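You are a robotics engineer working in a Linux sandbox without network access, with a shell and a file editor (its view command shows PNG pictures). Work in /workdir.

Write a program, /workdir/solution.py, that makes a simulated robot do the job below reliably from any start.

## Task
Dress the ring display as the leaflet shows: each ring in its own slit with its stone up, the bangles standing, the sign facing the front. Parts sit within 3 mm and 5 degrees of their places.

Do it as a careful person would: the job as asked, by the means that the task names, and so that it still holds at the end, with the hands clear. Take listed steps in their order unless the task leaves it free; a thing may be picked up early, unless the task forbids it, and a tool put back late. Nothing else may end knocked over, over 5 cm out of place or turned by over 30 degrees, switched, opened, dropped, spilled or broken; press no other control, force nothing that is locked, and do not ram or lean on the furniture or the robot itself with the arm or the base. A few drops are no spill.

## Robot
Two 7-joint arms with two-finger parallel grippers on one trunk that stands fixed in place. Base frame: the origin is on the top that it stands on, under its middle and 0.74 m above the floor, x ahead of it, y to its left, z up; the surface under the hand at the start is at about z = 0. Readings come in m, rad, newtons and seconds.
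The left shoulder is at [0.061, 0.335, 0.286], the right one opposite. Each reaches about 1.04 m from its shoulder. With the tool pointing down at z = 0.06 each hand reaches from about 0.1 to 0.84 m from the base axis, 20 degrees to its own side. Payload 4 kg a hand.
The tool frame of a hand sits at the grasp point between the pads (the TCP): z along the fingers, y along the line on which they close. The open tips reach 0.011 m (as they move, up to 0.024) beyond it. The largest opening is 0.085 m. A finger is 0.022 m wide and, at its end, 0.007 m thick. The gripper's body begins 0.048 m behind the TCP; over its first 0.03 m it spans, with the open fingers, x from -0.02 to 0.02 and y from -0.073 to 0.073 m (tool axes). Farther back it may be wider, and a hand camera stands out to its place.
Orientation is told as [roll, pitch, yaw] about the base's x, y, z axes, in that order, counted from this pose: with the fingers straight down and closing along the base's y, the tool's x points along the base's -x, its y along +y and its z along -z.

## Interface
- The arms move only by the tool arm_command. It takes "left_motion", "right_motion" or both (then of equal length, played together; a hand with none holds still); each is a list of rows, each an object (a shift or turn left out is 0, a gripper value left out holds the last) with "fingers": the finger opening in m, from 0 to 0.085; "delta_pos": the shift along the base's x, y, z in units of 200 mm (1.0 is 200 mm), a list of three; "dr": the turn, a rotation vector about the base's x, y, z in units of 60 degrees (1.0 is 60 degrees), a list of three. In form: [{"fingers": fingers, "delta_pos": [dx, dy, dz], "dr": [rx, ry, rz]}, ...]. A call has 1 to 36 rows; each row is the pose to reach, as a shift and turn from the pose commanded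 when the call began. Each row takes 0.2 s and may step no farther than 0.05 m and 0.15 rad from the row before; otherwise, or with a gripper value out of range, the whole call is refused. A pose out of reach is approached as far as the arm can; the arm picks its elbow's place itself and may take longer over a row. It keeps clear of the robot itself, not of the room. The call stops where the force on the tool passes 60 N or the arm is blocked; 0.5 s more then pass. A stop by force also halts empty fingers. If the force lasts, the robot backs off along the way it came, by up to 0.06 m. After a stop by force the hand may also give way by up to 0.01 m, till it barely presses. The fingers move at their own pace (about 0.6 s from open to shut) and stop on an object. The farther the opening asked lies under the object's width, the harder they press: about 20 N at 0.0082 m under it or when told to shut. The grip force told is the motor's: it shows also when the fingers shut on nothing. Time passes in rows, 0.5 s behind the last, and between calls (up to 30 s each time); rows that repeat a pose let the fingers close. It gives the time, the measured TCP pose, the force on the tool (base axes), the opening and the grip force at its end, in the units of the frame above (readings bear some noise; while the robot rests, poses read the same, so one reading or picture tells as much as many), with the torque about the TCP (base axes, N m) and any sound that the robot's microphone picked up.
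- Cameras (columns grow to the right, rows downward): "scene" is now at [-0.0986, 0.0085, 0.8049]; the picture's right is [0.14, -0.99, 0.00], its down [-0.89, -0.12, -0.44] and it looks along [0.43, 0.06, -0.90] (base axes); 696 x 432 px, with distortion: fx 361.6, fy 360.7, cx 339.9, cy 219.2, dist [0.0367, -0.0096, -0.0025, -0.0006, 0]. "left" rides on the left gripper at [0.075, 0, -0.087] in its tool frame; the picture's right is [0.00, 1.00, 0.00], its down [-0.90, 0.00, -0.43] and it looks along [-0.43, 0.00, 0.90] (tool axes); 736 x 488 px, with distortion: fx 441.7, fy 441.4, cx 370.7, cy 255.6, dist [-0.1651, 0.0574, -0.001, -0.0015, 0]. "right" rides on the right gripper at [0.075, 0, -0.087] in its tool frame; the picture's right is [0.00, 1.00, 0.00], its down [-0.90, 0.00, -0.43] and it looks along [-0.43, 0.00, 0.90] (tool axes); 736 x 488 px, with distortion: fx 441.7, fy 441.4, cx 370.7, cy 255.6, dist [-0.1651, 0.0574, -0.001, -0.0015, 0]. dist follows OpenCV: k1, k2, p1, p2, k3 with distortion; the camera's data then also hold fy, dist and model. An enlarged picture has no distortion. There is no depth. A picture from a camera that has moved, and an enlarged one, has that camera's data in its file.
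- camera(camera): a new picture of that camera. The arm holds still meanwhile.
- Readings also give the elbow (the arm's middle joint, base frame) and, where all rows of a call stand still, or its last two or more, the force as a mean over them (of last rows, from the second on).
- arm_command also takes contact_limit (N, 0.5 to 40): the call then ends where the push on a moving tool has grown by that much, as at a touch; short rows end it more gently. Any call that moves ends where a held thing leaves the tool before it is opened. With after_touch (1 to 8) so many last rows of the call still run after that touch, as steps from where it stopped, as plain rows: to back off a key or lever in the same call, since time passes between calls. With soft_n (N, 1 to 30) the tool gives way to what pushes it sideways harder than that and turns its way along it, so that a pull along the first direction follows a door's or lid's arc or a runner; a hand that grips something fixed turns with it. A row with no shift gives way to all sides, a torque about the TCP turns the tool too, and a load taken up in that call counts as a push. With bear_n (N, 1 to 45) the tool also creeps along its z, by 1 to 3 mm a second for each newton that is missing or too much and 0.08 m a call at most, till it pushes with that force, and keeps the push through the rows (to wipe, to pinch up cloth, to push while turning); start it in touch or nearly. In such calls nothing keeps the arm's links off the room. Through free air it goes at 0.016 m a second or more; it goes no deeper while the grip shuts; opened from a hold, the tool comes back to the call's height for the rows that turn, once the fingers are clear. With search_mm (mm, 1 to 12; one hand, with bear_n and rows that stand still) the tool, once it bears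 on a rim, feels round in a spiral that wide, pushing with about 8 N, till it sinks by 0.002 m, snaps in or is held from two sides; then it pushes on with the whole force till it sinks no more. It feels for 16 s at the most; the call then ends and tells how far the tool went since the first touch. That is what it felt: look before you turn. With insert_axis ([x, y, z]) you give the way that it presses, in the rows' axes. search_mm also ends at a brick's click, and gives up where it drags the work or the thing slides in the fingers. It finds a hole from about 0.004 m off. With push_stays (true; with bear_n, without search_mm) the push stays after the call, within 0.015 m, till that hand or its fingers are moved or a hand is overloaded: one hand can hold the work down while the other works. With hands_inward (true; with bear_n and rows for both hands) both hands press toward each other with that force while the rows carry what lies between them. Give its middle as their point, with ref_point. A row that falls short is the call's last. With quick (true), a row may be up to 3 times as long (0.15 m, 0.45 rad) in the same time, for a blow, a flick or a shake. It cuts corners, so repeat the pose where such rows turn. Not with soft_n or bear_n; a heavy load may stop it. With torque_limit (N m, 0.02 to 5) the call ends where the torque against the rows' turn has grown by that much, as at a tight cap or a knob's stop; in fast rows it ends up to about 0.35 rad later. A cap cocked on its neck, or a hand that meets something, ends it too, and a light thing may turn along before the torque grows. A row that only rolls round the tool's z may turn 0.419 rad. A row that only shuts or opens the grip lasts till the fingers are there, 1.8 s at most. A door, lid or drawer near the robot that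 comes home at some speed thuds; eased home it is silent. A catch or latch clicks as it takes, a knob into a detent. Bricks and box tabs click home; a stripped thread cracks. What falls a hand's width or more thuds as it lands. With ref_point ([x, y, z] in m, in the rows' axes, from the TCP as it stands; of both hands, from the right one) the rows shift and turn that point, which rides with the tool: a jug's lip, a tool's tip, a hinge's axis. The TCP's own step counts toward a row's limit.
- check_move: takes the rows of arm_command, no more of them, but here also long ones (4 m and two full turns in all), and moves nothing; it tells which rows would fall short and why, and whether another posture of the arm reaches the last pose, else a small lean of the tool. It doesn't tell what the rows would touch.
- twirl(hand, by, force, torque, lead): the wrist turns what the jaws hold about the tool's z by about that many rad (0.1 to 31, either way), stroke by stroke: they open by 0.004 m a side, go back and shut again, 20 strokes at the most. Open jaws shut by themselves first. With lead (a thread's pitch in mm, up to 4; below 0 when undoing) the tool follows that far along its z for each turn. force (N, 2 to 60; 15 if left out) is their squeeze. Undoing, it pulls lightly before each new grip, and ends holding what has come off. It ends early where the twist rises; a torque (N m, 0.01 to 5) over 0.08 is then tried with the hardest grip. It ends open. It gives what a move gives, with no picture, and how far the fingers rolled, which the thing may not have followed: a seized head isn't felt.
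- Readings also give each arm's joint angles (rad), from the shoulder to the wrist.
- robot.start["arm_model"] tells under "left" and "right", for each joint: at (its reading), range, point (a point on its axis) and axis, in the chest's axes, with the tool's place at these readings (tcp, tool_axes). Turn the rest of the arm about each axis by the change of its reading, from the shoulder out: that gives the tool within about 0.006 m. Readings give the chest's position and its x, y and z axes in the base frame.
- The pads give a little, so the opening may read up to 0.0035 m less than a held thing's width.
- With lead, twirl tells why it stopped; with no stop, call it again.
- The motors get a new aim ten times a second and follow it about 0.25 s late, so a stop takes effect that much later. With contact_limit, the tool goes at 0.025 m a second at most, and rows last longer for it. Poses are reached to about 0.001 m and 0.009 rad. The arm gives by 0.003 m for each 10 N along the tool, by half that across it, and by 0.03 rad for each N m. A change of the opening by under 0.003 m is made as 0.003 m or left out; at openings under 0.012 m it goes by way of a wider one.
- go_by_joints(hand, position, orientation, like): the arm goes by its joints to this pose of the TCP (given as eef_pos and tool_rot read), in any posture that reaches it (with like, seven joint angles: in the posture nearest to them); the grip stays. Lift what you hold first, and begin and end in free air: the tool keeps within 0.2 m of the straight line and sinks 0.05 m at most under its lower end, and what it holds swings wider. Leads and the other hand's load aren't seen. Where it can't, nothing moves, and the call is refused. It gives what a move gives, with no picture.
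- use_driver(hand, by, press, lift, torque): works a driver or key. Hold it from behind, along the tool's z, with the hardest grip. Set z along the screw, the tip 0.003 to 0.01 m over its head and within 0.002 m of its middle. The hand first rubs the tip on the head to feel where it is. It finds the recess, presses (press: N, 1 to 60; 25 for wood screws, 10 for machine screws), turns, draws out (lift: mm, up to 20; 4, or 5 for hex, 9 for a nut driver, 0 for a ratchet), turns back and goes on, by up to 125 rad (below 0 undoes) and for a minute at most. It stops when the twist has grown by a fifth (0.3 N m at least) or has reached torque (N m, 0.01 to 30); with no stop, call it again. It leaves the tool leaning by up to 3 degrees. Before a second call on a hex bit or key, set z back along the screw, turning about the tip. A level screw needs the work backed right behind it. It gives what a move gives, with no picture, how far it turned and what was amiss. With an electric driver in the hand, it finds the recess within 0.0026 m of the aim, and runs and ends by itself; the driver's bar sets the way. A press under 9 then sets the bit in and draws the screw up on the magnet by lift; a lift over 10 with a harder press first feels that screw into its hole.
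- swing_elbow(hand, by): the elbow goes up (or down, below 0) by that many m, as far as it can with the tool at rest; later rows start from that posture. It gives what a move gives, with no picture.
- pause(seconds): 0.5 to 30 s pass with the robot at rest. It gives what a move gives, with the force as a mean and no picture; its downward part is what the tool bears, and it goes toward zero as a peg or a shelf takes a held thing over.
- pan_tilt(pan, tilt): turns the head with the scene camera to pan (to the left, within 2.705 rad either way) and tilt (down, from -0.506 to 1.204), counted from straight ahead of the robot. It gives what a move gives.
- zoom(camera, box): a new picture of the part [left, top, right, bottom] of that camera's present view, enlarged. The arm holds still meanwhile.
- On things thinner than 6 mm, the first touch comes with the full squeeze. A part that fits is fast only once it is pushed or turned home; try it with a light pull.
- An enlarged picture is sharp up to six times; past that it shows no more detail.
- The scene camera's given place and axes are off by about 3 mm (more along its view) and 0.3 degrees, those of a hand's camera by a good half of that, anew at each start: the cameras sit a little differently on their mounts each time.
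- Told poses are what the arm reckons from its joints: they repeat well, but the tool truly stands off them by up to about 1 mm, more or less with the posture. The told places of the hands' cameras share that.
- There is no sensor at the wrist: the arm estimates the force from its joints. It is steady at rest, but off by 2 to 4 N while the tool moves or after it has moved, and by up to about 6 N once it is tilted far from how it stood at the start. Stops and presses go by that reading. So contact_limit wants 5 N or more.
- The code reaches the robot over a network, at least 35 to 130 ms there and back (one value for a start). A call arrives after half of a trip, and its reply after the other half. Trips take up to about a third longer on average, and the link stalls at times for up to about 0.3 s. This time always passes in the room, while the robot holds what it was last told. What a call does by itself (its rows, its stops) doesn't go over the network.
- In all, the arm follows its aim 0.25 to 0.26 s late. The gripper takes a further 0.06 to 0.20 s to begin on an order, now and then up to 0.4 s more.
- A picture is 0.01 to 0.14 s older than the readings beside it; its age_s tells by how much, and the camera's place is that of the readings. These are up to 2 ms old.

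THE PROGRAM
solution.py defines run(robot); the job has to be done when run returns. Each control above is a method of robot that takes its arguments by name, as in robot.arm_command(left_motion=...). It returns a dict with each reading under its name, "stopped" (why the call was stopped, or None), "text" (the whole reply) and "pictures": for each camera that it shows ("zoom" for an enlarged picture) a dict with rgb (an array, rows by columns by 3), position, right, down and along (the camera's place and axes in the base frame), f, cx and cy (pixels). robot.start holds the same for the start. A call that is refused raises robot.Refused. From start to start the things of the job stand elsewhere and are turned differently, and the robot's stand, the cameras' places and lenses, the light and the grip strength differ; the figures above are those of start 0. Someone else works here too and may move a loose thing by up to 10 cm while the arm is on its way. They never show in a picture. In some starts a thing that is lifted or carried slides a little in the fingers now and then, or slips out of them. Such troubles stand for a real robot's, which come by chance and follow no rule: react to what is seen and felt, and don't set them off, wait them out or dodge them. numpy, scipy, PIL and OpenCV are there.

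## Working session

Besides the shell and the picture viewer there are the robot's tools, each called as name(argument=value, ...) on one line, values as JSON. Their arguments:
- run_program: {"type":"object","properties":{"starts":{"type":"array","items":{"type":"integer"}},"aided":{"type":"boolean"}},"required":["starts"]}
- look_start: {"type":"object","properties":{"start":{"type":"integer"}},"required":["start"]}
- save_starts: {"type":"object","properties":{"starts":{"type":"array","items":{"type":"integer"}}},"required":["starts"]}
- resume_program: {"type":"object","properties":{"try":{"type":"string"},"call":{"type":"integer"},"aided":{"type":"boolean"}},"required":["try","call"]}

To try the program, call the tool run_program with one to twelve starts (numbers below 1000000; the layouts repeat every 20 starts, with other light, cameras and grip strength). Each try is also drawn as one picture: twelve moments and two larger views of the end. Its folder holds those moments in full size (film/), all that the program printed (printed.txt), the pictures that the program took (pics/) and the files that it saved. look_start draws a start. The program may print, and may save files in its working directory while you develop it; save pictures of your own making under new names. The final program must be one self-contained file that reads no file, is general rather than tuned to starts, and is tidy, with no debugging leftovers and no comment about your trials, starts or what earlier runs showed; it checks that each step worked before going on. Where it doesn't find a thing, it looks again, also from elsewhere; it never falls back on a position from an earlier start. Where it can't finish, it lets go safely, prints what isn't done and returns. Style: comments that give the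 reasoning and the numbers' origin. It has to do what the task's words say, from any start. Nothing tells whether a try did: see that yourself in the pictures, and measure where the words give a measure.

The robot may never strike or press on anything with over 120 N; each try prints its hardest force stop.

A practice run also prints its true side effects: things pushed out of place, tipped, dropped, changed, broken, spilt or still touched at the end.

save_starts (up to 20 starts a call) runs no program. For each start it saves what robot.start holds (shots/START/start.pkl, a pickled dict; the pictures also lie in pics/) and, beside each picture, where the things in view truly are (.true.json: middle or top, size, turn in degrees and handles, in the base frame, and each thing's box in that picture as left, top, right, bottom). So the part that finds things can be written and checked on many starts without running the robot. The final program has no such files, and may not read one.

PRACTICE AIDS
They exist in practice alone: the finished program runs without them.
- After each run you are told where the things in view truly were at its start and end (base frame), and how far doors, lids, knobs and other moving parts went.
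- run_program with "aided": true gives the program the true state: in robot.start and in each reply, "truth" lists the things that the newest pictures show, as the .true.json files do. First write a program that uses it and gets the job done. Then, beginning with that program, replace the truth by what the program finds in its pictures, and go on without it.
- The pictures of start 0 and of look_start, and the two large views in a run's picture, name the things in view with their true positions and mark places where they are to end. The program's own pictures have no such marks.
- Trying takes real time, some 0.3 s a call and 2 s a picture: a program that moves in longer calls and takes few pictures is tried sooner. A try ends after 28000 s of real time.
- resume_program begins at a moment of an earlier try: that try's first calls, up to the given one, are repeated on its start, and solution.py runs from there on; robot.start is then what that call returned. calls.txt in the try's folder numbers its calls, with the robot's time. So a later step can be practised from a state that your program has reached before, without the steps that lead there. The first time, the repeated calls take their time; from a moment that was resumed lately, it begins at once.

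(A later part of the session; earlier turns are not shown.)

```bash
cd /workdir; cat src/00_head.py src/60_parts.py src/70_table.py
```

```text
"""Dress the ring display as its leaflet shows.

Lengths are in mm and angles in rad. A pose is a 4x4 matrix into the base frame.

Every thing is found by fitting a model of its edges to the pictures: first in the
scene camera's, then in those of the hand that takes it. A held part is measured
again, together with its place, just before it goes in, and checked afterwards.
"""
import itertools
from contextlib import suppress
from dataclasses import dataclass, field, replace
from functools import cached_property

import cv2
import numpy as np
from numpy.lib.stride_tricks import sliding_window_view
from numpy.linalg import inv, norm
from scipy.spatial import KDTree
from scipy.spatial.transform import Rotation

DEG = np.pi / 180
X, Y, Z = np.eye(3)


class Trouble(Exception):
    """A step did not work out; the job decides whether to try again."""


class Controls:
    """The robot's controls, with a refusal raised as trouble like any other."""

    def __init__(self, robot):
        self.robot, self.start = robot, robot.start

    def __getattr__(self, name):
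        def control(**arguments):
            try:
                return getattr(self.robot, name)(**arguments)
            except self.robot.Refused as refusal:
                raise Trouble(f"{name} was refused: {refusal}") from None

        return control


# ---------------------------------------------------------------- parts and their places

@dataclass(eq=False)
class Grip:
    tool: np.ndarray        # the tool's pose in the part's frame, with the fingers shut on it
    width: float
    cost: float = 0
    sole: np.ndarray = None     # for a part that lies flat: where the fingertips meet the ground, in the tool frame
    origin: "Grip" = None       # the grip as it was before it was suited to the ground

    @property
    def flat(self):
        return self.sole is not None

    def turned(self, turn, about=np.zeros(3), cost=0):
        return replace(self, tool=pose(about, turn) @ pose(-about) @ self.tool, cost=self.cost + cost)


def pinches(point, closing, down, width, depth, cost=0, leans=(0,)):
    """Grips at a point, with the camera on either side. The fingers reach `depth` past the
    point; where they lean about the closing line, their leading corner does."""
    grips = []
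    for lean, side in itertools.product(np.array(leans) * DEG, (1, -1)):
        tool = pose(point)
        tool[:3, :3] = np.column_stack([side * np.cross(closing, down), side * closing, down])
        inset = (depth - 11 * abs(np.sin(lean))) / np.cos(lean)
        grips.append(Grip(tool @ pose(turn=lean * Y) @ pose((inset - tip(width)) * Z), width, cost))
    return grips


def flat_pinches(point, closing, down, width, cost=0, aside=0):
    """Grips with the fingertips on the ground, their middles `aside` of the point. Where the hand
    leans, they stand on a rounded corner, and only that is low enough to take the part."""
    soles = {lean: pose((-7.5 * np.sign(lean), 0, tip(width) - 3.5), -lean * DEG * Y) @ pose(3.5 * Z)
             for lean in (0, -15, 15, -30, 30)}
    return [Grip(grip.tool @ soles[0] @ inv(sole), width, cost + abs(lean) / 5, sole)
            for lean, sole in soles.items() for grip in pinches(point + aside * (not lean), closing, down, width, 0)]


def all_round(grips, count):
    """The grips repeated about the part's x."""
    return [grip.turned(angle * X) for angle in np.linspace(0, 2 * np.pi, count, endpoint=False) for grip in grips]


def stances(turns, count, height, span=2 * np.pi):
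    """Each of the turns at `count` headings."""
    headings = pose(height * Z, np.linspace(0, span, count, endpoint=False)[:, None] * Z)
    return (headings[:, None] @ pose(turn=turns).reshape(-1, 4, 4)).reshape(-1, 4, 4)


@dataclass(eq=False)
class Kind:
    shape: Shape
    grips: list
    stances: np.ndarray     # how it may be found lying about
    rests: np.ndarray       # how it lies at rest, on ground at z = 0
    least: float            # the least quality of a true fit
    play: tuple = (0.8, 0.8, 0.15, 0.15, 0.15, 1)     # mm and degrees by which it varies in its seat
    sways: np.ndarray = field(default_factory=lambda: np.eye(4)[None])      # how it may have tipped in its seat
    twists: np.ndarray = field(default_factory=lambda: np.eye(4)[None])     # how it may snap round in the fingers
    tilt: float = 3.6       # degrees of tilt that pass at the first try; a third more at the sixth
    askew: float = 0.7      # degrees by which it may lean against the faces of the fingers
    blur: float = 5         # px for the search: about a tenth of its size
    homes: list = field(default_factory=list)       # its slots in the holders, on the stand
    sunk: float = 0         # how deep it stands in these
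    turns: np.ndarray = field(default_factory=lambda: pose(turn=[0 * Z, np.pi * Z]))    # that leave it alike


LEANS = (-36, -24, -12, 0, 12, 24, 36)


def box_kind(shape, least, grips):
    """Such parts lie level, or tilted across the board's edge."""
    half = -shape.bounds[0, 2]
    grips = grips + [grip.turned(np.pi * Z) for grip in grips if grip.cost]
    return Kind(shape, grips, stances(np.array([-13, 0, 13])[:, None] * DEG * X, 30, half + 7, np.pi),
                stances(0 * Z, 4, half, np.pi), least)


def ring_kind(shape, head, width, tips):
    """A ring goes into its slit held by the head; the fingertips must end above the band's
    shoulders. Held near the camera's side of the fingers, it shows most of its band."""
    def on_head(closing, pivot, leans, cost):
        return [replace(grip, tool=grip.tool @ pose(aside * X)).turned(
                    lean * DEG * closing, pivot * Z, cost + abs(aside + 5) / 4 + abs(lean) / 12)
                for grip in pinches(tips * Z, closing, -Z, width, 0) for lean in leans for aside in (-5, 0, 7)]

    # Across the band's plane the fingers cannot meet the shoulders, however far they lean.
    heads = on_head(Y, tips, LEANS, 0) + on_head(X, head, range(-84, 85, 12), 5)
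    # The head is round, so in a tight corner the fingers may also take it askew.
    grips = [grip.turned((roll * DEG, 0, yaw * DEG), head * Z, abs(roll) / 2 + abs(yaw) / 3)
             for grip in heads for roll in (0, -10, 10, -20, 20) for yaw in (0, -25, 25)]
    # A lying ring rests on its head and the far side of its band. It is taken across the band, which
    # leaves the head free for the other hand; else end to end or by the head, to lay it in the open.
    slope = (width / 2 - 1.8) / (head + 10.3)
    lying = pose((1.55 + 10.3 * slope) * Z, (np.pi / 2 - slope) * Y)
    ahead, _, up = lying[:3, :3]
    flats = [grip.turned(angle * DEG * up, middle, abs(angle) / 15)
             for middle, offset, closing, span, cost, angles in (
                 (0 * Z, -5 * ahead, Y, 20.6, 0, (0, -20, 20, -40, 40)),
                 *[(3.2 * ahead, aside * Y, ahead, 27, 3 + abs(aside) / 4, (0, -15, 15)) for aside in (-6, 0, 6)],
                 (head * Z, 7 * ahead, Y, width, 4, (0, -25, 25)))
             for grip in flat_pinches(middle, closing, -up, span, cost, offset) for angle in angles]
    grips += flats + [grip.turned(np.pi * Z) for grip in flats]
    tilts = np.array([80, 55, 30])[:, None] * DEG * Y
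    # The head has facets, and a grip on their corners may snap to the next pair of faces.
    twists = pose(head * Z, np.array([0 * Z, X, -X, Z, -Z]) * 21 * DEG) @ pose(-head * Z)
    return Kind(shape, grips, np.vstack([stances(tilts, 24, 13), stances(0 * Z, 8, 25, np.pi)]),
                stances(0 * Z, 8, 0) @ lying, 0.22, (0.3, 0.3, 0.25, 8, 2, 1.5),
                sways=pose(turn=np.outer((0, -22, 22, -46, 46, -70, 70), DEG * X)), twists=twists, askew=4, blur=1.8,
                homes=[holder + (x, 0, 1.5) for holder in RING_HOLDERS for x in HOLDER_SLITS], sunk=9)


FRAMES = box_kind(FRAME, 0.42,
                  [grip for x in (0, 15, 30) for grip in pinches((x, 0, 9.1), Y, -Z, 44.7, 10, x / 12, LEANS)]
                  + [grip for x in (0, 25) for grip in pinches((x, 21.3, 9.1), Y, -Z, 2.1, 10, 6 + x / 12, LEANS)]
                  + pinches((47.85, 0, 9.1), X, -Z, 2.1, 10, 7, LEANS[1:-1]))
PADS = box_kind(PAD, 0.52, [grip for x in (0, 15, 30) for grip in pinches((x, 0, 9), Y, -Z, 39, 7, x / 10, LEANS)])
BLOCKS = box_kind(BLOCK, 0.5,
                  [grip for x in (0, 12, 22) for grip in pinches((x, 0, 13), Y, -Z, 58, 14, x / 8, LEANS)]
                  + [grip for y in (0, 15) for grip in pinches((0, y, 13), X, -Z, 70, 14, 1 + y / 8, LEANS)])
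RINGS = ring_kind(RING, 13.3, 12.4, 10.1)
# A pearl is squeezed out unless the fingertips reach 3 past its middle; the shoulders are at 9.
PEARL_RINGS = ring_kind(PEARL_RING, 13.9, 10, 9.7)
BANGLES = Kind(BANGLE,
               all_round(pinches(30.7 * Z, X, -Z, 6, 14), 24)
               + all_round([grip for down in (X, -X) for grip in flat_pinches(-4 * Z, Y, down, 61.4)
                            + flat_pinches(-29.7 * Z, Z, down, 2, 3)], 12),
               np.vstack([stances(np.pi / 2 * Y, 1, 10), stances([72 * DEG * Y, 55 * DEG * Y, 0 * Y], 12, 22)]),
               stances(np.pi / 2 * Y, 1, 3), 0.35, (0.4, 0.4, 0.3, 1, 2, 1.5), blur=3,
               homes=[BANGLE_HOLDER + (x, 0, 20.3) for x in HOLDER_SLOTS], sunk=13,
               turns=(pose(turn=[0 * Z, np.pi * Z])[:, None]
                      @ pose(turn=np.arange(0, 360, 12)[:, None] * DEG * X)).reshape(-1, 4, 4))
# A card's outline is nearly the same on each of its edges, and from either side.
CARD_TURNS = np.vstack([pose(turn=np.arange(4)[:, None] * np.pi / 2 * X) @ pose(turn=side * Z) for side in (0, np.pi)])
SIGNS = Kind(SIGN,
             all_round([grip for y in (-15, 0, 15)
                        for grip in pinches((0, y, 37.5), X, -Z, 3, 18, abs(y) / 8, LEANS)], 4)
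             # Lying flat, it holds better by its top and foot than by its sides. Taken off its
             # middle, it leaves room for the other hand.
             + [grip for down in (X, -X) for off in (-21, 0, 21) for grip in
                flat_pinches(off * Y, Z, down, 75, 3 * (not off)) + flat_pinches(off * Z, Y, down, 70, 9)],
             np.vstack([stances(-lean * Y, 30, 18 + 37.5 * np.cos(lean)) @ turn
                        for lean in np.radians((88, 75, 61, 46, 30)) for turn in CARD_TURNS[2:]]),
             stances([np.pi / 2 * Y, -np.pi / 2 * Y], 8, 1.5),
             0.42, (0.8, 0.6, 0.2, 0.2, 1.5, 0.5),
             # It stands free up to 2.3 degrees. Once it leans on its slot, it creeps on to 6. Fallen
             # forward on the slot's rim, it rests on a bangle at 42.
             sways=np.vstack([pose(-32 * Z, np.outer((0, -4.5, 4.5), DEG * Y)) @ pose(32 * Z),
                              pose(-28 * Z, [-42 * DEG * Y]) @ pose(37.5 * Z)]), tilt=2.2, askew=0.4,
             homes=[SIGN_HOLDER + (0, 0, 22.5)], sunk=10, turns=np.eye(4)[None])

# Red, green and blue of the stones and the other parts, as shares of those of the deck's top.
COLOURS = {"orange": (0.93, 0.59, 0.33), "red": (0.84, 0.35, 0.39), "pink": (0.91, 0.53, 0.78),
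           "pearl": (1.11, 1.2, 1.44), "black": (0.38, 0.33, 0.36), "purple": (0.63, 0.4, 0.99),
           "green": (0.39, 0.72, 0.5), "blue": (0.38, 0.44, 0.96),
           "gold": (0.87, 0.79, 0.66), "silver": (0.83, 0.82, 0.86),
           "frame": (0.78, 0.82, 0.92), "pad": (0.79, 0.81, 0.89), "block": (0.97, 0.9, 1.01),
           "sign": ((0.9, 0.85, 0.96), (1.09, 1.17, 1.35))}     # standing, and lying in full light


@dataclass(eq=False)
class Thing:
    name: str
    shape: Shape
    pose: np.ndarray = None     # None while it is not known

    def solids(self):
        return placed_boxes(self.pose, self.shape.solids)

    def hides(self, points, eye):
        return self.shape.hides(apply(inv(self.pose), points), apply(inv(self.pose), eye[None]))


@dataclass(eq=False)
class Place:
    host: Thing
    offset: np.ndarray          # the part's pose in the host's frame
    depth: float = 0            # how far it goes in below the rim
    drop: float = 0             # how far above its seat the fingers have to let it go
    cost: float = 0

    @property
    def pose(self):
        return self.host.pose @ self.offset


class Part(Thing):
    def __init__(self, name, kind, place):
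        super().__init__(name, kind.shape)
        self.kind, self.place = kind, place
        self.colour, self.sort = COLOURS[name.split()[0]], name.split()[-1]
        self.done = False       # whether a hand's camera has seen it sit in its place
        self.tries = 0          # how often it has been taken up, or has given trouble
        self.daring = 0         # mm of the room round the hand that are given up, for want of any better grip
        self.last = None        # where it was before it was lost
        self.missed = []        # where a hand's camera has looked for it in vain

    def fitted(self, views, guess, shift, turn, others, tries):
        return fit(self.shape, views, guess, shift, turn, others, tries)

    def match(self, view, at):
        return match(view, self.shape, at, self.colour)

    def bare(self, view, at):
        """Whether the deck's colour shows in place of a host's: an empty recess has much the same outline."""
        return not self.kind.homes and match(view, self.shape, at, np.ones(3)) > max(self.match(view, at) + 0.1, 0.7)

    def plausible(self, found, view):
        """Whether a fit is of this part rather than of clutter. Without its colour, it takes a clearer outline."""
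        least = self.kind.least * (1 if self.match(view, found.pose) > 0.25 else 1.35)
        return (found.quality > least and found.coverage > 0.15 and found.evenness > 0.5
                and not self.bare(view, found.pose))

    def lose(self):
        if self.pose is not None:
            self.last, self.pose, self.done = self.pose, None, False

    def miss(self):
        self.missed.append(self.pose[:3, 3])
        self.lose()

    def alike(self, at):
        """That one of the poses which look the same as `at` that is nearest to its own."""
        poses = at @ self.kind.turns
        nearest = poses[apart(poses, self.pose)[1].argmin()]
        if self.kind is BANGLES:
            nearest = nearest @ pose(turn=rotvec(inv(nearest) @ self.pose) * X)
        return nearest

    def seated(self, seat):
        """The poses in which it may stand in a seat."""
        return (seat if self.pose is None else self.alike(seat)) @ self.kind.sways

    def settle(self, at):
        """Take up a measured pose. The part is done if that is within the task's 3 mm and 5 degrees
        of its place, less the cameras' error. A ring rests rolled by up to 4.3 degrees, so tilt has
        little margin."""
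        self.pose, self.done = at, False
        if self.place.host.pose is not None:
            seat = self.alike(self.place.pose)
            shift, turn = (at - seat)[:3, 3], rotvec(at @ inv(seat))
            self.done = (norm(shift) < 2.6 and abs(shift[2]) < 1.5 and abs(turn[2]) < 3 * DEG
                         and norm(turn[:2]) < self.kind.tilt * (1 + min(self.tries, 6) / 18) * DEG)
< truncated lines 289-316 >
...[fronts[ink.argmax()]] if ink.max() > 0.04 else [at, *self.nearest(backs)[:2]]

    def fitted(self, views, guess, shift, turn, others, tries):
        found = super().fitted(views, guess, shift, turn, others, tries)
        fits = [fit(SIGN, views, way, shift, turn, others, tries) for way in self.read(views[0], found.pose, others)]
        return max(fits, key=lambda one: one.score, default=found)

    def seated(self, seat):
        return seat @ self.kind.sways @ inv(seat) @ self.nearest(seat @ CARD_TURNS[::2])[0]


def leaflet_steps(stand):
    """The parts with their places, in the leaflet's order. Its rows run from front to back."""
    frames = [Part("frame", FRAMES, Place(stand, pose((*recess.mean(0)[:2], 4.5)), 5)) for recess in FRAME_RECESSES]
    pads = [Part("pad", PADS, Place(frame, pose(3.5 * Z), 14.6, 4.5)) for frame in frames]
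    rows = ("orange", "red", "pink", "pearl"), ("black", "purple", "green", "blue")
    rings = [Part(stone + " ring", PEARL_RINGS if stone == "pearl" else RINGS, Place(pad, pose((x, 0, 10)), 9.3, 0.8))
             for pad, row in zip(pads, rows) for stone, x in zip(row, SLITS)]
    block = Part("block", BLOCKS, Place(stand, pose((*BLOCK_RECESS.mean(0)[:2], 8)), 5))
    bangles = [Part(metal + " bangle", BANGLES, Place(block, pose((x, 0, 31.3)), 12.4))
               for metal, x in zip(("gold", "silver"), BANGLE_SLOTS)]
    sign = Sign("sign", SIGNS, Place(stand, pose(SOCKET + 38.5 * Z), 10))
    return frames + pads + rings + [block] + bangles + [sign]


# ---------------------------------------------------------------- what is on the table

WORK_AREA = (40, -640, 560, 580)
# The arms' round pedestals, with their shoulders; then the table top and the head's mast.
PEDESTALS = [[box(*halves, (0, 345)) + (60, y, 0) for halves in ((53, 27), (40, 40), (27, 53))] for y in (-330, 330)]
FIXED = [*PEDESTALS[0], *PEDESTALS[1], box((-200, 900), 900, (-50, 0)), box((-70, 35), 40, (0, 900))]


class Table:
    def __init__(self, robot):
        self.robot = robot
        self.stand = Thing("stand", STAND)
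        self.leaflet, self.basket = Thing("leaflet", LEAFLET), Thing("basket", BASKET)
        self.parts = leaflet_steps(self.stand)
        self.background = None      # the scene camera's first view, less the parts

    def things(self, without=None):
        return [thing for thing in [self.stand, self.leaflet, self.basket] + self.parts
                if thing.pose is not None and thing is not without]

    def near(self, point, without=None):
        """The things that can hide some of a part at this point."""
        return [thing for thing in self.things(without) if norm(thing.pose[:3, 3] - point) < thing.shape.radius + 90]

    def obstacles(self, without=None):
        if self.stand.pose is None:
            # Before the first look: nothing stands over 120 high but the leaflet at the back.
            room = placed_boxes(np.eye(4), np.array([box((0, 900), 900, (0, 120)), box((400, 900), 450, (0, 270))]))
        else:
            # The table stands in a corner, with walls to the left and behind.
            room = placed_boxes(self.stand.pose, np.array([box(900, (640, 900), 900), box((430, 900), 900, 900)]))
        return np.vstack([placed_boxes(np.eye(4), np.array(FIXED)), room]
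                         + [thing.solids() for thing in self.things(without)])

    def clutter(self, without):
        """The obstacles that stand above the felt."""
        solids = self.obstacles(without)
        return solids[solids[:, 0, 2] > DECK_TOP + FELT]

    def zoom(self, wide, points):
        pixels = wide.project(points) - BORDER
        size = np.array(wide.usable.shape[::-1]) - 2 * BORDER
        corner_box = [*np.clip(pixels.min(0), 0, size - 20), *np.clip(pixels.max(0), 20, size)]
        return View.of(self.robot.zoom(camera="scene", box=[int(edge) for edge in corner_box])["pictures"]["zoom"])

    def overview(self):
        """The scene camera's wide view, an overhead one made of its enlargements, and the stand's fit to that."""
        xs, ys = np.linspace(*WORK_AREA[::2], 3), np.linspace(*WORK_AREA[1::2], 5)
        for pan in (0., 0.3, -0.3):
            self.robot.pan_tilt(pan=pan, tilt=1.2)
            wide = View.of(self.robot.camera(camera="scene")["pictures"]["scene"])
            tiles = [self.zoom(wide, corners(box((x0 - 12, x1 + 12), (y0 - 12, y1 + 12), (20, 20))))
                     for x0, x1 in zip(xs, xs[1:]) for y0, y1 in zip(ys, ys[1:])]
            view = overhead(tiles, WORK_AREA, 20, 0.7)
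            guesses = sweep(DECK, view, pose(DECK_TOP * Z, np.arange(-45, 46, 5)[:, None] * DEG * Z), 8)[:3]
            guesses += [self.stand.pose] * (self.stand.pose is not None)
            known = [part for part in self.parts if part.pose is not None]
            if guesses and (found := fit(STAND, [view], guesses, 5, DEG, known)).quality > 0.45:
                return wide, view, found
        raise Trouble("the deck is not to be seen")

    def survey(self):
        """Look over the table with the scene camera: check what is known, find what is not."""
        wide, view, found = self.overview()
        if self.stand.pose is None:
            # The camera judges distance worst, but the stand is known to lie flat on the table.
            self.stand.pose = pose(view.at_height(view.project(found.pose[None, :3, 3])[0], np.array(DECK_TOP)),
                                   rotvec(found.pose) * Z)
        correction = self.stand.pose @ inv(found.pose)
        if self.leaflet.pose is None:
            behind = self.zoom(wide, apply(self.stand.pose, corners(box((150, 360), 330, (-20, 260)))))
            behind.camera, wide.camera = correction @ behind.camera, correction @ wide.camera
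            self.find_neighbours(behind, wide)
        view.camera = correction @ view.camera
        view = overhead([view], WORK_AREA, 20, 0.7)
        view.white = self.deck_colour(view)
        for part in self.parts:
            # A host is mostly hidden by what sits in it, but is vouched for by that too.
            if part.pose is not None and not any(other.done and other.place.host is part for other in self.parts):
                self.confirm(part, view)
        self.search(view, self.background)
        if self.background is None:
            self.background = unexplained(view, [part for part in self.parts if part.pose is not None])

    def confirm(self, part, view):
        """A part that seems to have moved needs a closer look; one that is gone, a search."""
        evidence, found = self.weigh(part, view, part.pose, turn=5 * DEG)
        moved = norm(apply(found.pose - part.pose, part.shape.tinted), axis=1).mean()
        if found.coverage > 0.25 and (evidence == -np.inf or moved > 2.5):
            part.lose()

    def find_neighbours(self, behind, wide):
        """The leaflet leans back by 30 degrees behind the board; the basket is to its right."""
        def spread(xs, ys, z):
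            return self.stand.pose @ np.array([pose((x, y, z - DECK_TOP), turn * DEG * Z)
                                               for x in xs for y in ys for turn in (-6, 0, 6)])

        guesses = spread(range(170, 261, 30), range(-150, 151, 30), 2) @ pose(turn=29 * DEG * Y)
        self.leaflet.pose = fit(LEAFLET, [behind], guesses, (20, 20, 2), (0.01, 0.02, 0.07)).pose
        guesses = spread(range(95, 216, 30), range(-560, -469, 30), 0)
        self.basket.pose = fit(BASKET, [wide], guesses, (20, 20, 2), (0.005, 0.005, 0.07)).pose

    def without_neighbours(self, view):
        """The view less the leaflet and the basket, whose pictures and folds could pass for anything,
        and less the shoulders, which may hide one end of a part."""
        rest = view.keeping(...)
        for hull in [apply(self.leaflet.pose, corners(box(0, 212, (-2, 303)))),
                     apply(self.basket.pose, corners(box(136, 111, (0, 90)))),
                     *[np.vstack([corners(solid) for solid in pedestal]) for pedestal in PEDESTALS]]:
            rest.blank(np.minimum(hull, view.eye + (np.inf, np.inf, -20)))      # A hand's camera is lower than these.
        return rest.keeping(rest.shows(rest.edgels[0]))

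    def deck_colour(self, view):
        """The median colour of the deck's rim, which no part covers."""
        pixels = view.project(apply(self.stand.pose, rim(box(69, 116, 0), 5)[:, :3]))
        return np.median(lookup(view.rgb, pixels[view.shows(pixels)]), axis=0)

    def weigh(self, part, view, guess, shift=0.8, turn=2 * DEG, tries=12, strict=True):
        """Fit a part near a guess, and tell how much speaks for its being there."""
        found = part.fitted([view], guess, shift, turn, self.near(guess[:3, 3], part), tries)
        if strict and not part.plausible(found, view):
            return -np.inf, found
        # It is likelier where it was last, unless a hand's camera has missed it there.
        doubt = 0.15 * sum(norm(found.pose[:3, 3] - at) < 12 for at in part.missed)
        doubt -= 0.13 * (part.last is not None and apart(part.last, found.pose)[0] < 6)
        return found.score * found.evenness + TINT * part.match(view, found.pose) - doubt, found

    def vacant(self, part, at):
        """Whether a part at this pose would be clear of the others, slots aside. The sign may lean on a bangle."""
        others = [other for other in self.parts if other.pose is not None and other is not part
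                  and (part.kind, other.kind) != (SIGNS, BANGLES)]
        hosts = [other for other in others if other.shape is part.place.host.shape
                 and norm(at[:2, 3] - other.pose[:2, 3]) < other.shape.radius]
        solids = [other.solids() for other in others if other not in hosts]
        return not solids or clearance(placed_boxes(at[None], part.shape.solids), np.vstack(solids), 1)[0] > -2

    def ready(self, part):
        """Whether the part's place is there and free."""
        host = part.place.host
        return (host is self.stand or host.done) and self.vacant(part, part.place.pose)

    def seats(self, part):
        """The free places, in the holders and on the deck, that are made for such a part."""
        places = [Place(self.stand, pose(home), part.kind.sunk, part.place.drop) for home in part.kind.homes]
        places += [other.place for other in self.parts
                   if other.sort == part.sort and other.place.host.pose is not None]
        return [place for place in places if self.vacant(part, place.pose)]

    def search(self, view, background=None):
        """Look for the lost parts in an overhead view: upright in the slots first, then anywhere."""
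        def take_best(tries, least):
            evidence, found = max(tries, key=lambda one: one[0], default=(-np.inf, None))
            if evidence > least:
                part.pose = found.pose

        def in_seats():
            return [guess for seat in self.seats(part) for guess in part.seated(seat.pose)]

        for part in self.parts:
            if part.pose is None and part.kind.homes:
                take_best([self.weigh(part, view, guess, turn=5 * DEG) for guess in in_seats()
                           if guess[2, 2] > 0.99 and part.match(view, guess) > 0.4], 0.2)
        fresh = self.without_neighbours(view if background is None else view.keeping(~steady(view, background)))
        for part in self.parts:
            if part.pose is None:
                rest = unexplained(fresh, [thing for thing in [self.stand] + self.parts if thing.pose is not None])
                hints = sweep(part.shape, rest, part.kind.stances, part.kind.blur, part.colour)[:12]
                if part.kind is SIGNS:
                    # A plain card has much the same outline in many stances; only a close fit tells them apart.
                    hints = [fit(SIGN, [rest], nudged(SIGNS.stances, (hint - SIGNS.stances)[:, :3, 3]), 8, 8 * DEG).pose
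                             for hint in hints[:4]]
                rough = [self.weigh(part, rest, self.rested(part, hint, view.eye), (3, 3, 1.5), 6 * DEG, strict=False)
                         for hint in hints]
                # A closer try at the first hint and at the best two of the rough fits.
                rough = rough[:1] + sorted(rough[1:], key=lambda one: -one[0])[:2]
                tries = [self.weigh(part, rest, self.rested(part, found.pose, view.eye), (3, 3, 1.5), 8 * DEG, 60)
                         for _, found in rough]
                tries += [self.weigh(part, view if part.match(view, guess) > 0.4 else rest, guess, turn=5 * DEG)
                          for guess in in_seats()]
                take_best([one for one in tries if self.vacant(part, one[1].pose)], 0.15)

    def ground(self, point, without):
        """The height of whatever is under a point."""
        drop = point[2]
        for thing in self.near(point, without):
            enter, leave = ray_spans(apply(inv(thing.pose), point[None]), -thing.pose[None, 2, :3], thing.shape.solids)
            drop = enter[(leave > enter) & (leave > 0)].min(initial=drop)
        return point[2] - drop

    def lying(self, part, at):
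        """The pose nearest to `at` in which the part would lie at rest on the ground."""
        rests = (part.kind.rests[:, None] @ part.kind.turns).reshape(-1, 4, 4)
        ups = rests[:, 2, :3] @ at[:3, :3].T
        rest = ups[:, 2].argmax()
        height = self.ground(at[:3, 3] + 3 * Z, part) + rests[rest, 2, 3]
        return nudged(at, (height - at[2, 3]) * Z, swing(ups[rest], Z))

    def suited(self, part, grip):
        """The grip for the part as it lies now: a flat one stands square on the ground."""
        if not grip.flat:
            return grip
        grip = grip.origin or grip
        sole = part.pose @ grip.tool @ grip.sole
        if angle_between(sole[:3, 2], -Z) > 62 * DEG:
            return replace(grip, cost=np.inf)
        fingers = apply(sole, np.outer((1, -1), (0, grip.width / 2 + 4, 0)))
        height = max(sole[2, 3] - 9, *[self.ground(finger + 4 * Z, part) + 0.5 for finger in fingers])
        # The fingertips are rounded, and hold less well where they reach under 3 past the part's middle.
        shortfall = height + 3 - fingers[:, 2].min()
        cost = grip.cost + 1.5 * np.clip(shortfall, 0, 3) if height < sole[2, 3] + 1 and shortfall < 7 else np.inf
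        sole = nudged(sole, (height - sole[2, 3]) * Z, swing(sole[:3, 2], -Z))
        return replace(grip, tool=inv(part.pose) @ sole @ inv(grip.sole), cost=cost, origin=grip)

    def rested(self, part, guess, eye):
        """The guess moved along the line of sight until the part rests on something."""
        way = unit(guess[:3, 3] - eye)
        poses = nudged(guess, np.arange(25, -60, -1)[:, None] * way)
        free = clearance(placed_boxes(poses, part.shape.solids), self.obstacles(part), 1) > -1.5
        return poses[free.argmax()] if free.any() else guess
```

```bash
cd /workdir; cat src/90_job.py
```

```text
# ---------------------------------------------------------------- the job

TALLEST = 85    # the top of the sign
TOUCH = 6       # N; the force reading wanders by up to 4 while the tool moves
PATIENCE = 12   # tries at one part before the others get their turn
ROUNDS = 2      # of such tries, before it is given up
# The slots leave about 0.6 mm a side, so a part that misses is tried again that much aside.
ASIDE = ((0, 0), (0, 0), (0.6, 0), (-0.6, 0), (0, 0.7), (0, -0.7))


def worked(action, *arguments):
    """Try an action. A picture with nothing to make out in it may end in a ValueError."""
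    try:
        action(*arguments)
    except (Trouble, ValueError) as trouble:
        print(f"Setback: {trouble}.")
        return False
    return True


class Job:
    def __init__(self, robot):
        self.table = Table(robot)
        self.arms = [Arm(robot, side) for side in ("left", "right")]
        self.planner = Planner(self.table, self.arms)
        self.fumbles = 0    # steps that have not rid the fingers of what they hold

    # ---- getting about

    def other(self, arm):
        return self.arms[arm is self.arms[0]]

    def obstacles(self, arm, without=None):
        other = self.other(arm)
        return np.vstack([self.table.obstacles(without or arm.load), placed_boxes(other.pose, hand_boxes(other.gap))])

    def travel(self, arm, *goals):
        """Go to the first of the goals to which there is a way."""
        if arm.parked:
            arm.go_by_joints(READY)
        for goal in goals:
            poses = arm.route(goal, self.obstacles(arm))
            if poses is not None:
                return arm.journey(poses)
            arm.failed.append(goal)
        if arm.aim[2, 3] < 200:
            # Backing out gives the next try more room to start from.
            arm.go(arm.aim @ pose(-25 * Z), 10, 2 * TOUCH)
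        raise Trouble(f"no way for the {arm.side} arm")

    def park(self, arm):
        if not arm.parked:
            ready = arm.station(READY)
            self.travel(arm, ready, nudged(ready, (-40, 0, 20)), nudged(ready, (0, ready[1, 3], 20)))
            arm.go_by_joints(PARKED)

    def calibrate(self, arm):
        """Before an arm's first work its camera is checked against its fingers and the deck."""
        self.park(self.other(arm))
        arm.fingers(OPEN)
        self.travel(arm, *[self.table.stand.pose @ pose((x, 0, z), turn * Z) @ DOWN
                           for turn in (np.pi, 0) for x, z in ((-10, 75), (30, 110))])
        for gap in (OPEN, 60, 40):
            arm.fingers(gap)
            picture = arm.picture()
            if arm.calibrate(picture):
                break
        view = arm.view(picture)
        if not self.anchor(arm, view, 5):
            arm.go(nudged(arm.aim, (10, 10, 10)))
            raise Trouble(f"the {arm.side} camera does not make out the deck")
        arm.white = self.table.deck_colour(view)

    # ---- seeing

    def hiding(self, arm, part):
        """What may hide some of a part from an arm's camera."""
        other = self.other(arm)
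        hand = [] if other.parked else [Thing("hand", Shape([BAND], finger_boxes(other.gap)), other.pose)]
        return self.table.near(part.pose[:3, 3], part) + hand

    def anchor(self, arm, view, slack=1.2):
        """Bring the view and the arm's readings into agreement with the stand, if enough of it shows."""
        stand = self.table.stand
        others = [part for part in self.table.parts if part.pose is not None and apart(part.pose, arm.pose)[0] < 250]
        found = fit(STAND, [view], stand.pose, slack, 0.25 * DEG, others, tries=int(10 * slack))
        if found.quality < 0.45 or found.coverage < 0.08:
            return False
        correction = stand.pose @ inv(found.pose)
        view.camera = correction @ view.camera
        arm.shift((correction @ arm.pose - arm.pose)[:3, 3])
        return True

    def look(self, arm):
        view = arm.look()
        self.anchor(arm, view)
        return view

    def see(self, arm, part, views, shift, turn, final=True):
        """Measure a part in an arm's views. If it is not there and the look is final, it is lost."""
        def merit(found):
            return found.score + sum(TINT / 3 * part.match(view, found.pose) for view in views)

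        others, kind = self.hiding(arm, part), part.kind
        fits = [part.fitted(views, part.pose, shift, turn, others, 60)]
        # A seat or the ground fixes a part better than a picture can, unless the picture speaks against that.
        seats = [seat.pose for seat in self.table.seats(part) if apart(seat.pose, part.pose)[0] < 7]
        if seats:
            rolled = [fit(part.shape, views, guess, kind.play[:3], np.array(kind.play[3:]) * DEG,
                          others, 12, seats[0][:3, :3]) for guess in part.seated(seats[0])]
            fits.append(max(rolled, key=merit))
        elif part not in self.held():
            lying = self.table.lying(part, fits[0].pose)
            distance, angle = apart(lying, fits[0].pose)
            if distance < 4 and angle < 15 * DEG:
                fits.append(fit(part.shape, views, lying, (2, 2, 0.4), np.array([0.7, 0.7, 4]) * DEG, others))
        found = fits[-1] if merit(fits[-1]) > merit(fits[0]) - 0.03 * len(views) else fits[0]
        # A flat part in the other hand is seen edge on, and half hidden.
        edge_on = kind in (SIGNS, BANGLES) and part in self.held()
        if seats:
            # The hand's shadow shifts all colours, so the part need only look more like itself than like its fellows.
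            likes = {other: max(other.match(view, found.pose) for view in views)
                     for other in self.table.parts if other.shape is part.shape}
            mistaken = likes[part] < 0.5 * max(likes.values())
        else:
            mistaken = found.evenness < 0.3 and not edge_on
        # Sunk in its recess, a host shows fewer clear edges.
        least = kind.least * (0.8 if edge_on or seats and not kind.homes else 1)
        if mistaken or part.bare(views[0], found.pose) or found.quality < least or found.coverage < 0.15:
            if final and part not in self.held():
                part.miss()
            raise Trouble(f"the {part.name} is not where it was")
        part.settle(found.pose)

    def see_host(self, arm, host, view):
        """A host has some play in its own place, and is pushed about by what goes into it."""
        if host is not self.table.stand:
            found = fit(host.shape, [view], host.pose, (0.6, 0.6, 0.02), np.array([0.02, 0.02, 0.7]) * DEG,
                        self.hiding(arm, host))
            if found.coverage > 0.1 and found.quality > 0.8 * host.kind.least:
                host.pose = found.pose
            elif found.coverage > 0.3:
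                host.lose()
                raise Trouble(f"the {host.name} is not where it was")

    def see_load(self, arm, view):
        """Measure how the part lies in the fingers. They fix it sideways, but it can slide and swing."""
        part, axes = arm.load, arm.pose[:3, :3]
        if part.kind is BANGLES and arm.gap < 10:
            return  # Edge on it shows too little; and being round, it finds its own way into the slot.
        pivot = apply(inv(arm.hold), (tip(arm.gap) - 3) * Z[None])[0]

        def near(guesses, slide, tilt, tries):
            return fit(part.shape, [view], guesses, (slide, 0.3, slide), np.array([part.kind.askew, tilt, 2]) * DEG,
                       (), tries, axes, pivot)

        close, wide = near(part.pose, 1, 2, 24), near(part.pose @ part.kind.twists, 5, 10, 120)
        # The grip is trusted unless the picture clearly speaks against it, and less with every fumble.
        found = wide if wide.score > close.score + 0.04 - 0.015 * self.fumbles else close
        if found.quality < part.kind.least:
            slid = [nudged(part.pose @ pose(pivot), axes @ (x, 0, 3), axes @ Y * tilt * DEG) @ pose(-pivot)
                    for x in np.array([-0.4, 0, 0.4]) * part.shape.radius for tilt in range(-60, 61, 20)]
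            found = max(found, near(slid, 5, 10, 126), key=lambda one: one.score)
        if found.quality < 0.8 * part.kind.least:
            raise Trouble(f"the {part.name} is not to be seen between the fingers")
        arm.hold, part.pose = inv(arm.pose) @ found.pose, found.pose

    def bring(self, arm, at):
        """Carry the load to a pose and measure it there. Returns the view."""
        tool = at @ inv(arm.hold)
        self.travel(arm, tool @ pose((0, 5, -10)))
        earlier = arm.look()
        arm.go(tool, 5, TOUCH)
        view = self.look(arm)
        # What has kept its place in the picture moves with the hand.
        self.see_load(arm, view.keeping(steady(view, earlier)))
        return view

    def survey(self):
        for arm in self.arms:
            self.park(arm)
        self.table.survey()

    def find(self, part):
        """Survey the table; if the part does not show, go over the table with a hand's camera."""
        self.survey()
        last = HUB if part.last is None else part.last[:2, 3]
        spots = sorted(grid((220, 400), range(-450, 451, 180), [0])[:, :2], key=lambda spot: norm(spot - last))
        for spot in [last] + spots:
            if part.pose is None:
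                self.search_from(*spot)
        if part.pose is None:
            part.tries += PATIENCE - 2
            raise Trouble(f"the {part.name} is not to be found")

    def hover(self, x, y, z):
        """Bring the hand that gets there best to a point, or near it, for a look. Returns its arm, or None."""
        shifts, yaws, _ = grid((0, 30, 60), np.arange(8) * np.pi / 4, [0]).T
        inward = unit(np.array([HUB[0] - x, HUB[1] - y, 0]))
        tools = pose((x, y, z) + np.outer(shifts, inward), np.outer(yaws, Z)) @ DOWN
        costs = np.array([arm.effort(tools) + 2 * arm.parked + shifts / 8 for arm in self.arms])
        costs[:, hand_room(tools, OPEN, self.table.obstacles()) < 5] = np.inf
        if np.isinf(costs).all():
            return None
        which, tool = np.unravel_index(costs.argmin(), costs.shape)
        arm = self.arms[which]
        self.park(self.other(arm))
        arm.fingers(OPEN)
        self.travel(arm, tools[tool])
        return arm

    def search_from(self, x, y):
        with suppress(Trouble):
            if arm := self.hover(x, y, 170):
                self.table.search(overhead([self.look(arm)], (x - 220, y - 220, x + 220, y + 220), 20, 0.7))

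    def inspect(self, part):
        """Measure a part from two sides, without taking it."""
        if arm := self.hover(*part.pose[:2, 3], TALLEST + 35):
            views = [self.look(arm)]
            self.travel(arm, *nudged(arm.aim, np.outer((35, -35), Y)))
            self.see(arm, part, views + [self.look(arm)], 3, 12 * DEG)

    # ---- handling

    def check_room(self, arm, part, tool, gap):
        room, reach = hand_room(tool[None], gap, self.obstacles(arm, part))[0], arm.posture(tool[None])[0]
        if room < 0.3 - part.daring or reach < -8:
            arm.failed.append(tool)
            raise Trouble(f"no room or no reach for the hand at the {part.name}")

    def approach(self, arm, part, grip):
        """Come up to the part in two steps, measuring it at each. Returns the tool's pose
        for the grip, or None if the part turns out to sit in its place."""
        gap = opening(part.pose @ grip.tool, grip.width, self.obstacles(arm, part))
        # How far the tool has to stand back for the fingertips to be clear of the part.
        outline = np.vstack([corners(solid) for solid in part.shape.solids])
        clear = min(tip(gap) - apply(inv(grip.tool), outline)[:, 2].min(), 25) + 5
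        # The first look is from above all that stands on the table, in case the part is not as
        # it seemed, and from one side, since a bangle or the sign shows only its edge from the grip.
        tool = part.pose @ grip.tool @ pose(-(clear + 20) * Z)
        tool = nudged(tool, max(TALLEST + tip(gap) + 15 - tool[2, 3], 0) * Z)
        looks = tool @ pose(np.outer((30, -30, 0), Y))
        self.travel(arm, *looks[np.argsort(arm.effort(looks) + (0, 0, 3))])
        arm.fingers(gap)
        views = [self.look(arm)]
        self.see(arm, part, views, 3, 7 * DEG)
        if not part.done:
            self.travel(arm, self.reach_for(arm, part, grip, gap) @ pose(-clear * Z))
            self.see(arm, part, views + [arm.look()], 1, 3 * DEG)
        return None if part.done else self.reach_for(arm, part, grip, gap)

    def reach_for(self, arm, part, grip, gap):
        """The tool's pose for a grip on the part as it was seen last, if that grip still suits."""
        grip = self.table.suited(part, grip)
        tool = part.pose @ grip.tool
        if apart(tool, arm.aim)[1] > 20 * DEG or np.isinf(grip.cost):
            raise Trouble(f"the {part.name} lies otherwise than it seemed to")
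        self.check_room(arm, part, tool, gap)
        return tool

    def give_up_grip(self, arm, tool, why):
        arm.failed.append(tool)
        arm.go(arm.aim @ pose(-25 * Z), 10)
        raise Trouble(why)

    def grasp(self, arm, part, grip, tool):
        gap = arm.gap
        # The fingertips swing forward as they shut.
        swing_out = tip(grip.width) - tip(gap)
        touched = arm.go(tool @ pose((swing_out + 2.5) * grip.flat * Z), 2, TOUCH)
        if touched and (inv(arm.pose) @ tool)[2, 3] > 1.5:
            self.give_up_grip(arm, tool, f"the fingers met something on their way to the {part.name}")
        if touched or grip.flat:
            arm.go(arm.aim @ pose(((inv(arm.aim) @ arm.pose)[2, 3] - swing_out - 0.2) * Z))
        else:
            arm.trim(tool, TOUCH)
            if apart(tool, arm.pose)[0] > 1.8 + 0.3 * part.tries:
                self.give_up_grip(arm, tool, f"the hand does not get to the {part.name}")
        # Fingers that miss a wide part must not sweep on into its neighbours. They press in full from 8.2 under.
        arm.fingers(grip.width - 12 if grip.width > 25 else 0)
        if not max(grip.width - 3.5, 0.8) < arm.gap < grip.width + 2:
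            arm.fingers(gap)
            self.give_up_grip(arm, tool, f"the fingers did not shut on the {part.name} as they should")
        # The fingers centre the part and square it to themselves.
        hold, meant = inv(arm.pose) @ part.pose, inv(tool) @ part.pose
        arm.hold = nudged(hold, (meant - hold)[1, 3] * Y, swing(hold[:3, :3] @ meant[1, :3], Y))
        arm.load, arm.shut_at, part.daring = part, arm.gap, 0

    def take(self, part, plan):
        """Take the part and lift it: slowly out of its slot, then above whatever may lie about."""
        arm = plan.arm
        self.park(self.other(arm))
        tool = self.approach(arm, part, plan.grip)
        if tool is not None:
            self.grasp(arm, part, plan.grip, tool)
            part.tries += 1
            lowest = apply(part.pose, corners(part.shape.bounds))[:, 2].min()
            arm.go(nudged(arm.aim, 14 * Z), 4)
            arm.go(nudged(arm.aim, max(30 - lowest, 8) * Z), 15)

    def release(self, arm):
        """Open by the least step first: while the part settles, the fingers keep it from toppling."""
        gap = opening(arm.pose, arm.gap + 1, self.obstacles(arm))
        arm.load = None
        arm.fingers(*[arm.gap + 3.4] * 5, max(gap, 13))
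        arm.go(arm.aim @ pose(-30 * Z), 10)

    def sound(self, arm, at_rim):
        """Edge on, the camera cannot tell how far a sign or a bangle has slid down in the
        fingers. A touch on the rim beside its slot can."""
        beside = at_rim @ pose((arm.gap + 2.5) * X)
        arm.go(nudged(beside, 18 * Z) @ inv(arm.hold), 4, TOUCH)
        if arm.go(nudged(beside, -4 * Z) @ inv(arm.hold), 1.5, TOUCH):
            arm.hold = inv(arm.pose) @ nudged(arm.load.pose, (beside - arm.load.pose)[2, 3] * Z)
        arm.go(nudged(beside, 18 * Z) @ inv(arm.hold), 5)

    def put(self, plan):
        """Bring the load into the place, let it go and see how it sits."""
        arm, part, place = plan.arm, plan.arm.load, plan.place
        turn = inv(nudged(place.pose, place.drop * Z)) @ plan.goal

        def above(height):
            return nudged(place.pose @ turn, (*ASIDE[self.fumbles], height))

        view = self.bring(arm, above(place.depth + 12))
        self.see_host(arm, place.host, view)
        distance, angle = apart(above(place.depth + 12), part.pose)
        if distance > 5 or angle > 7 * DEG:
            raise Trouble(f"the {part.name} has slid in the fingers")
        gap = arm.gap
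        self.check_room(arm, part, above(place.drop) @ inv(arm.hold), gap + 4)
        if not arm.go(above(place.depth + 4) @ inv(arm.hold), 4, TOUCH):
            arm.go(above(place.drop or -3) @ inv(arm.hold), 1.5, TOUCH)
        # Halfway in, a part is sure to be in its slot. A ring that slides changes the opening.
        slid = part.sort == "ring" and abs(arm.gap - gap) > 0.15
        if slid or part.pose[2, 3] > above(max(place.drop + place.depth, 5) / 2)[2, 3]:
            arm.go(above(place.depth + 12) @ inv(arm.hold), 5)
            if part.kind in (SIGNS, BANGLES):
                self.sound(arm, above(place.depth))
            raise Trouble(f"the {part.name} did not go in")
        self.release(arm)
        part.pose = nudged(part.pose, -place.drop * Z)
        view = self.look(arm)
        self.see_host(arm, place.host, view)
        self.see(arm, part, [view], 1.2, 3 * DEG, final=False)

    def hand_over(self, plan):
        giver, taker, part = plan.arm, self.other(plan.arm), plan.arm.load
        self.bring(giver, plan.goal)
        self.grasp(taker, part, plan.next_grip, self.approach(taker, part, plan.next_grip))
        self.release(giver)
        self.park(giver)

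    def set_down(self, arm):
        """Lower the load, however it hangs, onto open felt until it touches, and let it go."""
        part = arm.load
        with suppress(Trouble):
            self.park(self.other(arm))
            self.travel(arm, *[nudged(arm.aim, spot + (part.shape.radius + 15) * Z - part.pose[:3, 3], turn * DEG * Z)
                               for turn in (0, 40, -40) for spot in self.planner.open_spots(part)])
        with suppress(Trouble):
            arm.go(nudged(arm.aim, -part.pose[2, 3] * Z), 3, TOUCH)
        if arm.load:
            self.release(arm)
        part.lose()

    # ---- the whole

    def held(self):
        return [arm.load for arm in self.arms if arm.load]

    def next_part(self):
        """The part in hand, else the first of the leaflet's that can be got on with."""
        waiting = [part for part in self.table.parts if not part.done and part.tries < ROUNDS * PATIENCE
                   and (part.pose is None or self.table.ready(part))]
        return min(self.held() or waiting, key=lambda part: part.tries // PATIENCE, default=None)

    def step(self, part):
        """Do the next thing for a part, from whatever state it is in."""
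        holders = [arm for arm in self.arms if arm.load is part]
        plan = None if part.pose is None else self.planner.plan(part)
        if holders and (not plan or self.fumbles >= len(ASIDE)):
            self.set_down(holders[0])
        elif holders:
            self.park(self.other(plan.arm))
            (self.put if plan.place else self.hand_over)(plan)
        elif plan:
            self.take(part, plan)
        elif part.pose is None:
            self.find(part)
        else:
            self.inspect(part)
            if part.daring == 3 and not part.done:
                part.miss()     # What no grip can reach may be a trick of the pictures.
            part.daring = min(part.daring + 0.8, 3)
            raise Trouble(f"no room for the fingers at the {part.name}")

    def work(self):
        sign = latest = self.table.parts[-1]
        while part := self.next_part():
            was_held, latest = bool(self.held()), part
            if not worked(self.step, part):
                part.tries += 1
            self.fumbles = self.fumbles + 1 if was_held and self.held() else 0
        if latest is not sign:
            sign.done = False   # It may have crept meanwhile, so it gets another look.

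    def insist(self, action, *arguments):
        """Try an action a few times over. Returns whether it worked."""
        return any(worked(action, *arguments) for _ in range(4))

    def run(self):
        if self.insist(self.survey) and all(self.insist(self.calibrate, arm) for arm in self.arms):
            # A survey with the hands clear tells whether everything has stayed where it was put.
            for _ in range(8):
                self.work()
                if self.insist(self.survey) and not self.next_part():
                    break
        undone = [part.name for part in self.table.parts if not part.done]
        print(f"Not done: {', '.join(undone)}." if undone else "The display is dressed.")


def run(robot):
    Job(Controls(robot)).run()
```

```bash
cd /workdir; cat runs/046_start164/printed.txt | head -80; echo; cat runs/046_start169/printed.txt | head -60; ls runs/046_start164 runs/046_start164/pics | head -30
```

```text
Setback: no room for the fingers at the pink ring.
Setback: no room or no reach for the hand at the pink ring.
Setback: the pink ring is not where it was.
Setback: the block is not where it was.
Setback: the block is not to be found.
Setback: the sign is not where it was.
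Setback: the sign is not where it was.
Setback: the sign is not where it was.
Setback: the sign is not where it was.
Setback: no room for the fingers at the sign.
Setback: no room for the fingers at the sign.
Setback: no room for the fingers at the sign.
Setback: no room for the fingers at the sign.
Setback: no room for the fingers at the sign.
Setback: the sign is not where it was.
Setback: the sign is not where it was.
Setback: the block is not to be found.
Setback: the block is not to be found.
Setback: the sign is not where it was.
Setback: the sign is not where it was.
Setback: the sign is not where it was.
Setback: the sign is not where it was.
Setback: the sign is not where it was.
Setback: the sign is not where it was.
Setback: the sign is not where it was.
Setback: the sign is not where it was.
Setback: the sign is not where it was.
Setback: the sign lies otherwise than it seemed to.
Setback: the sign is not where it was.
Setback: no room for the fingers at the sign.
Not done: block, silver bangle, sign.

Setback: the pad is not where it was.
Setback: the pad is not to be found.
Setback: the pad is not to be found.
Setback: the pad is not to be found.
Not done: pad, blue ring.
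runs/046_start164:
calls.txt
film
film.png
pics
printed.txt
solution.py

runs/046_start164/pics:
000_left.json
000_left.png
000_right.json
000_right.png
000_scene.json
000_scene.png
017_scene.json
017_scene.png
018_zoom.json
018_zoom.png
019_zoom.json
019_zoom.png
020_zoom.json
020_zoom.png
021_zoom.json
021_zoom.png
022_zoom.json
022_zoom.png
023_zoom.json
023_zoom.png
024_zoom.json
```

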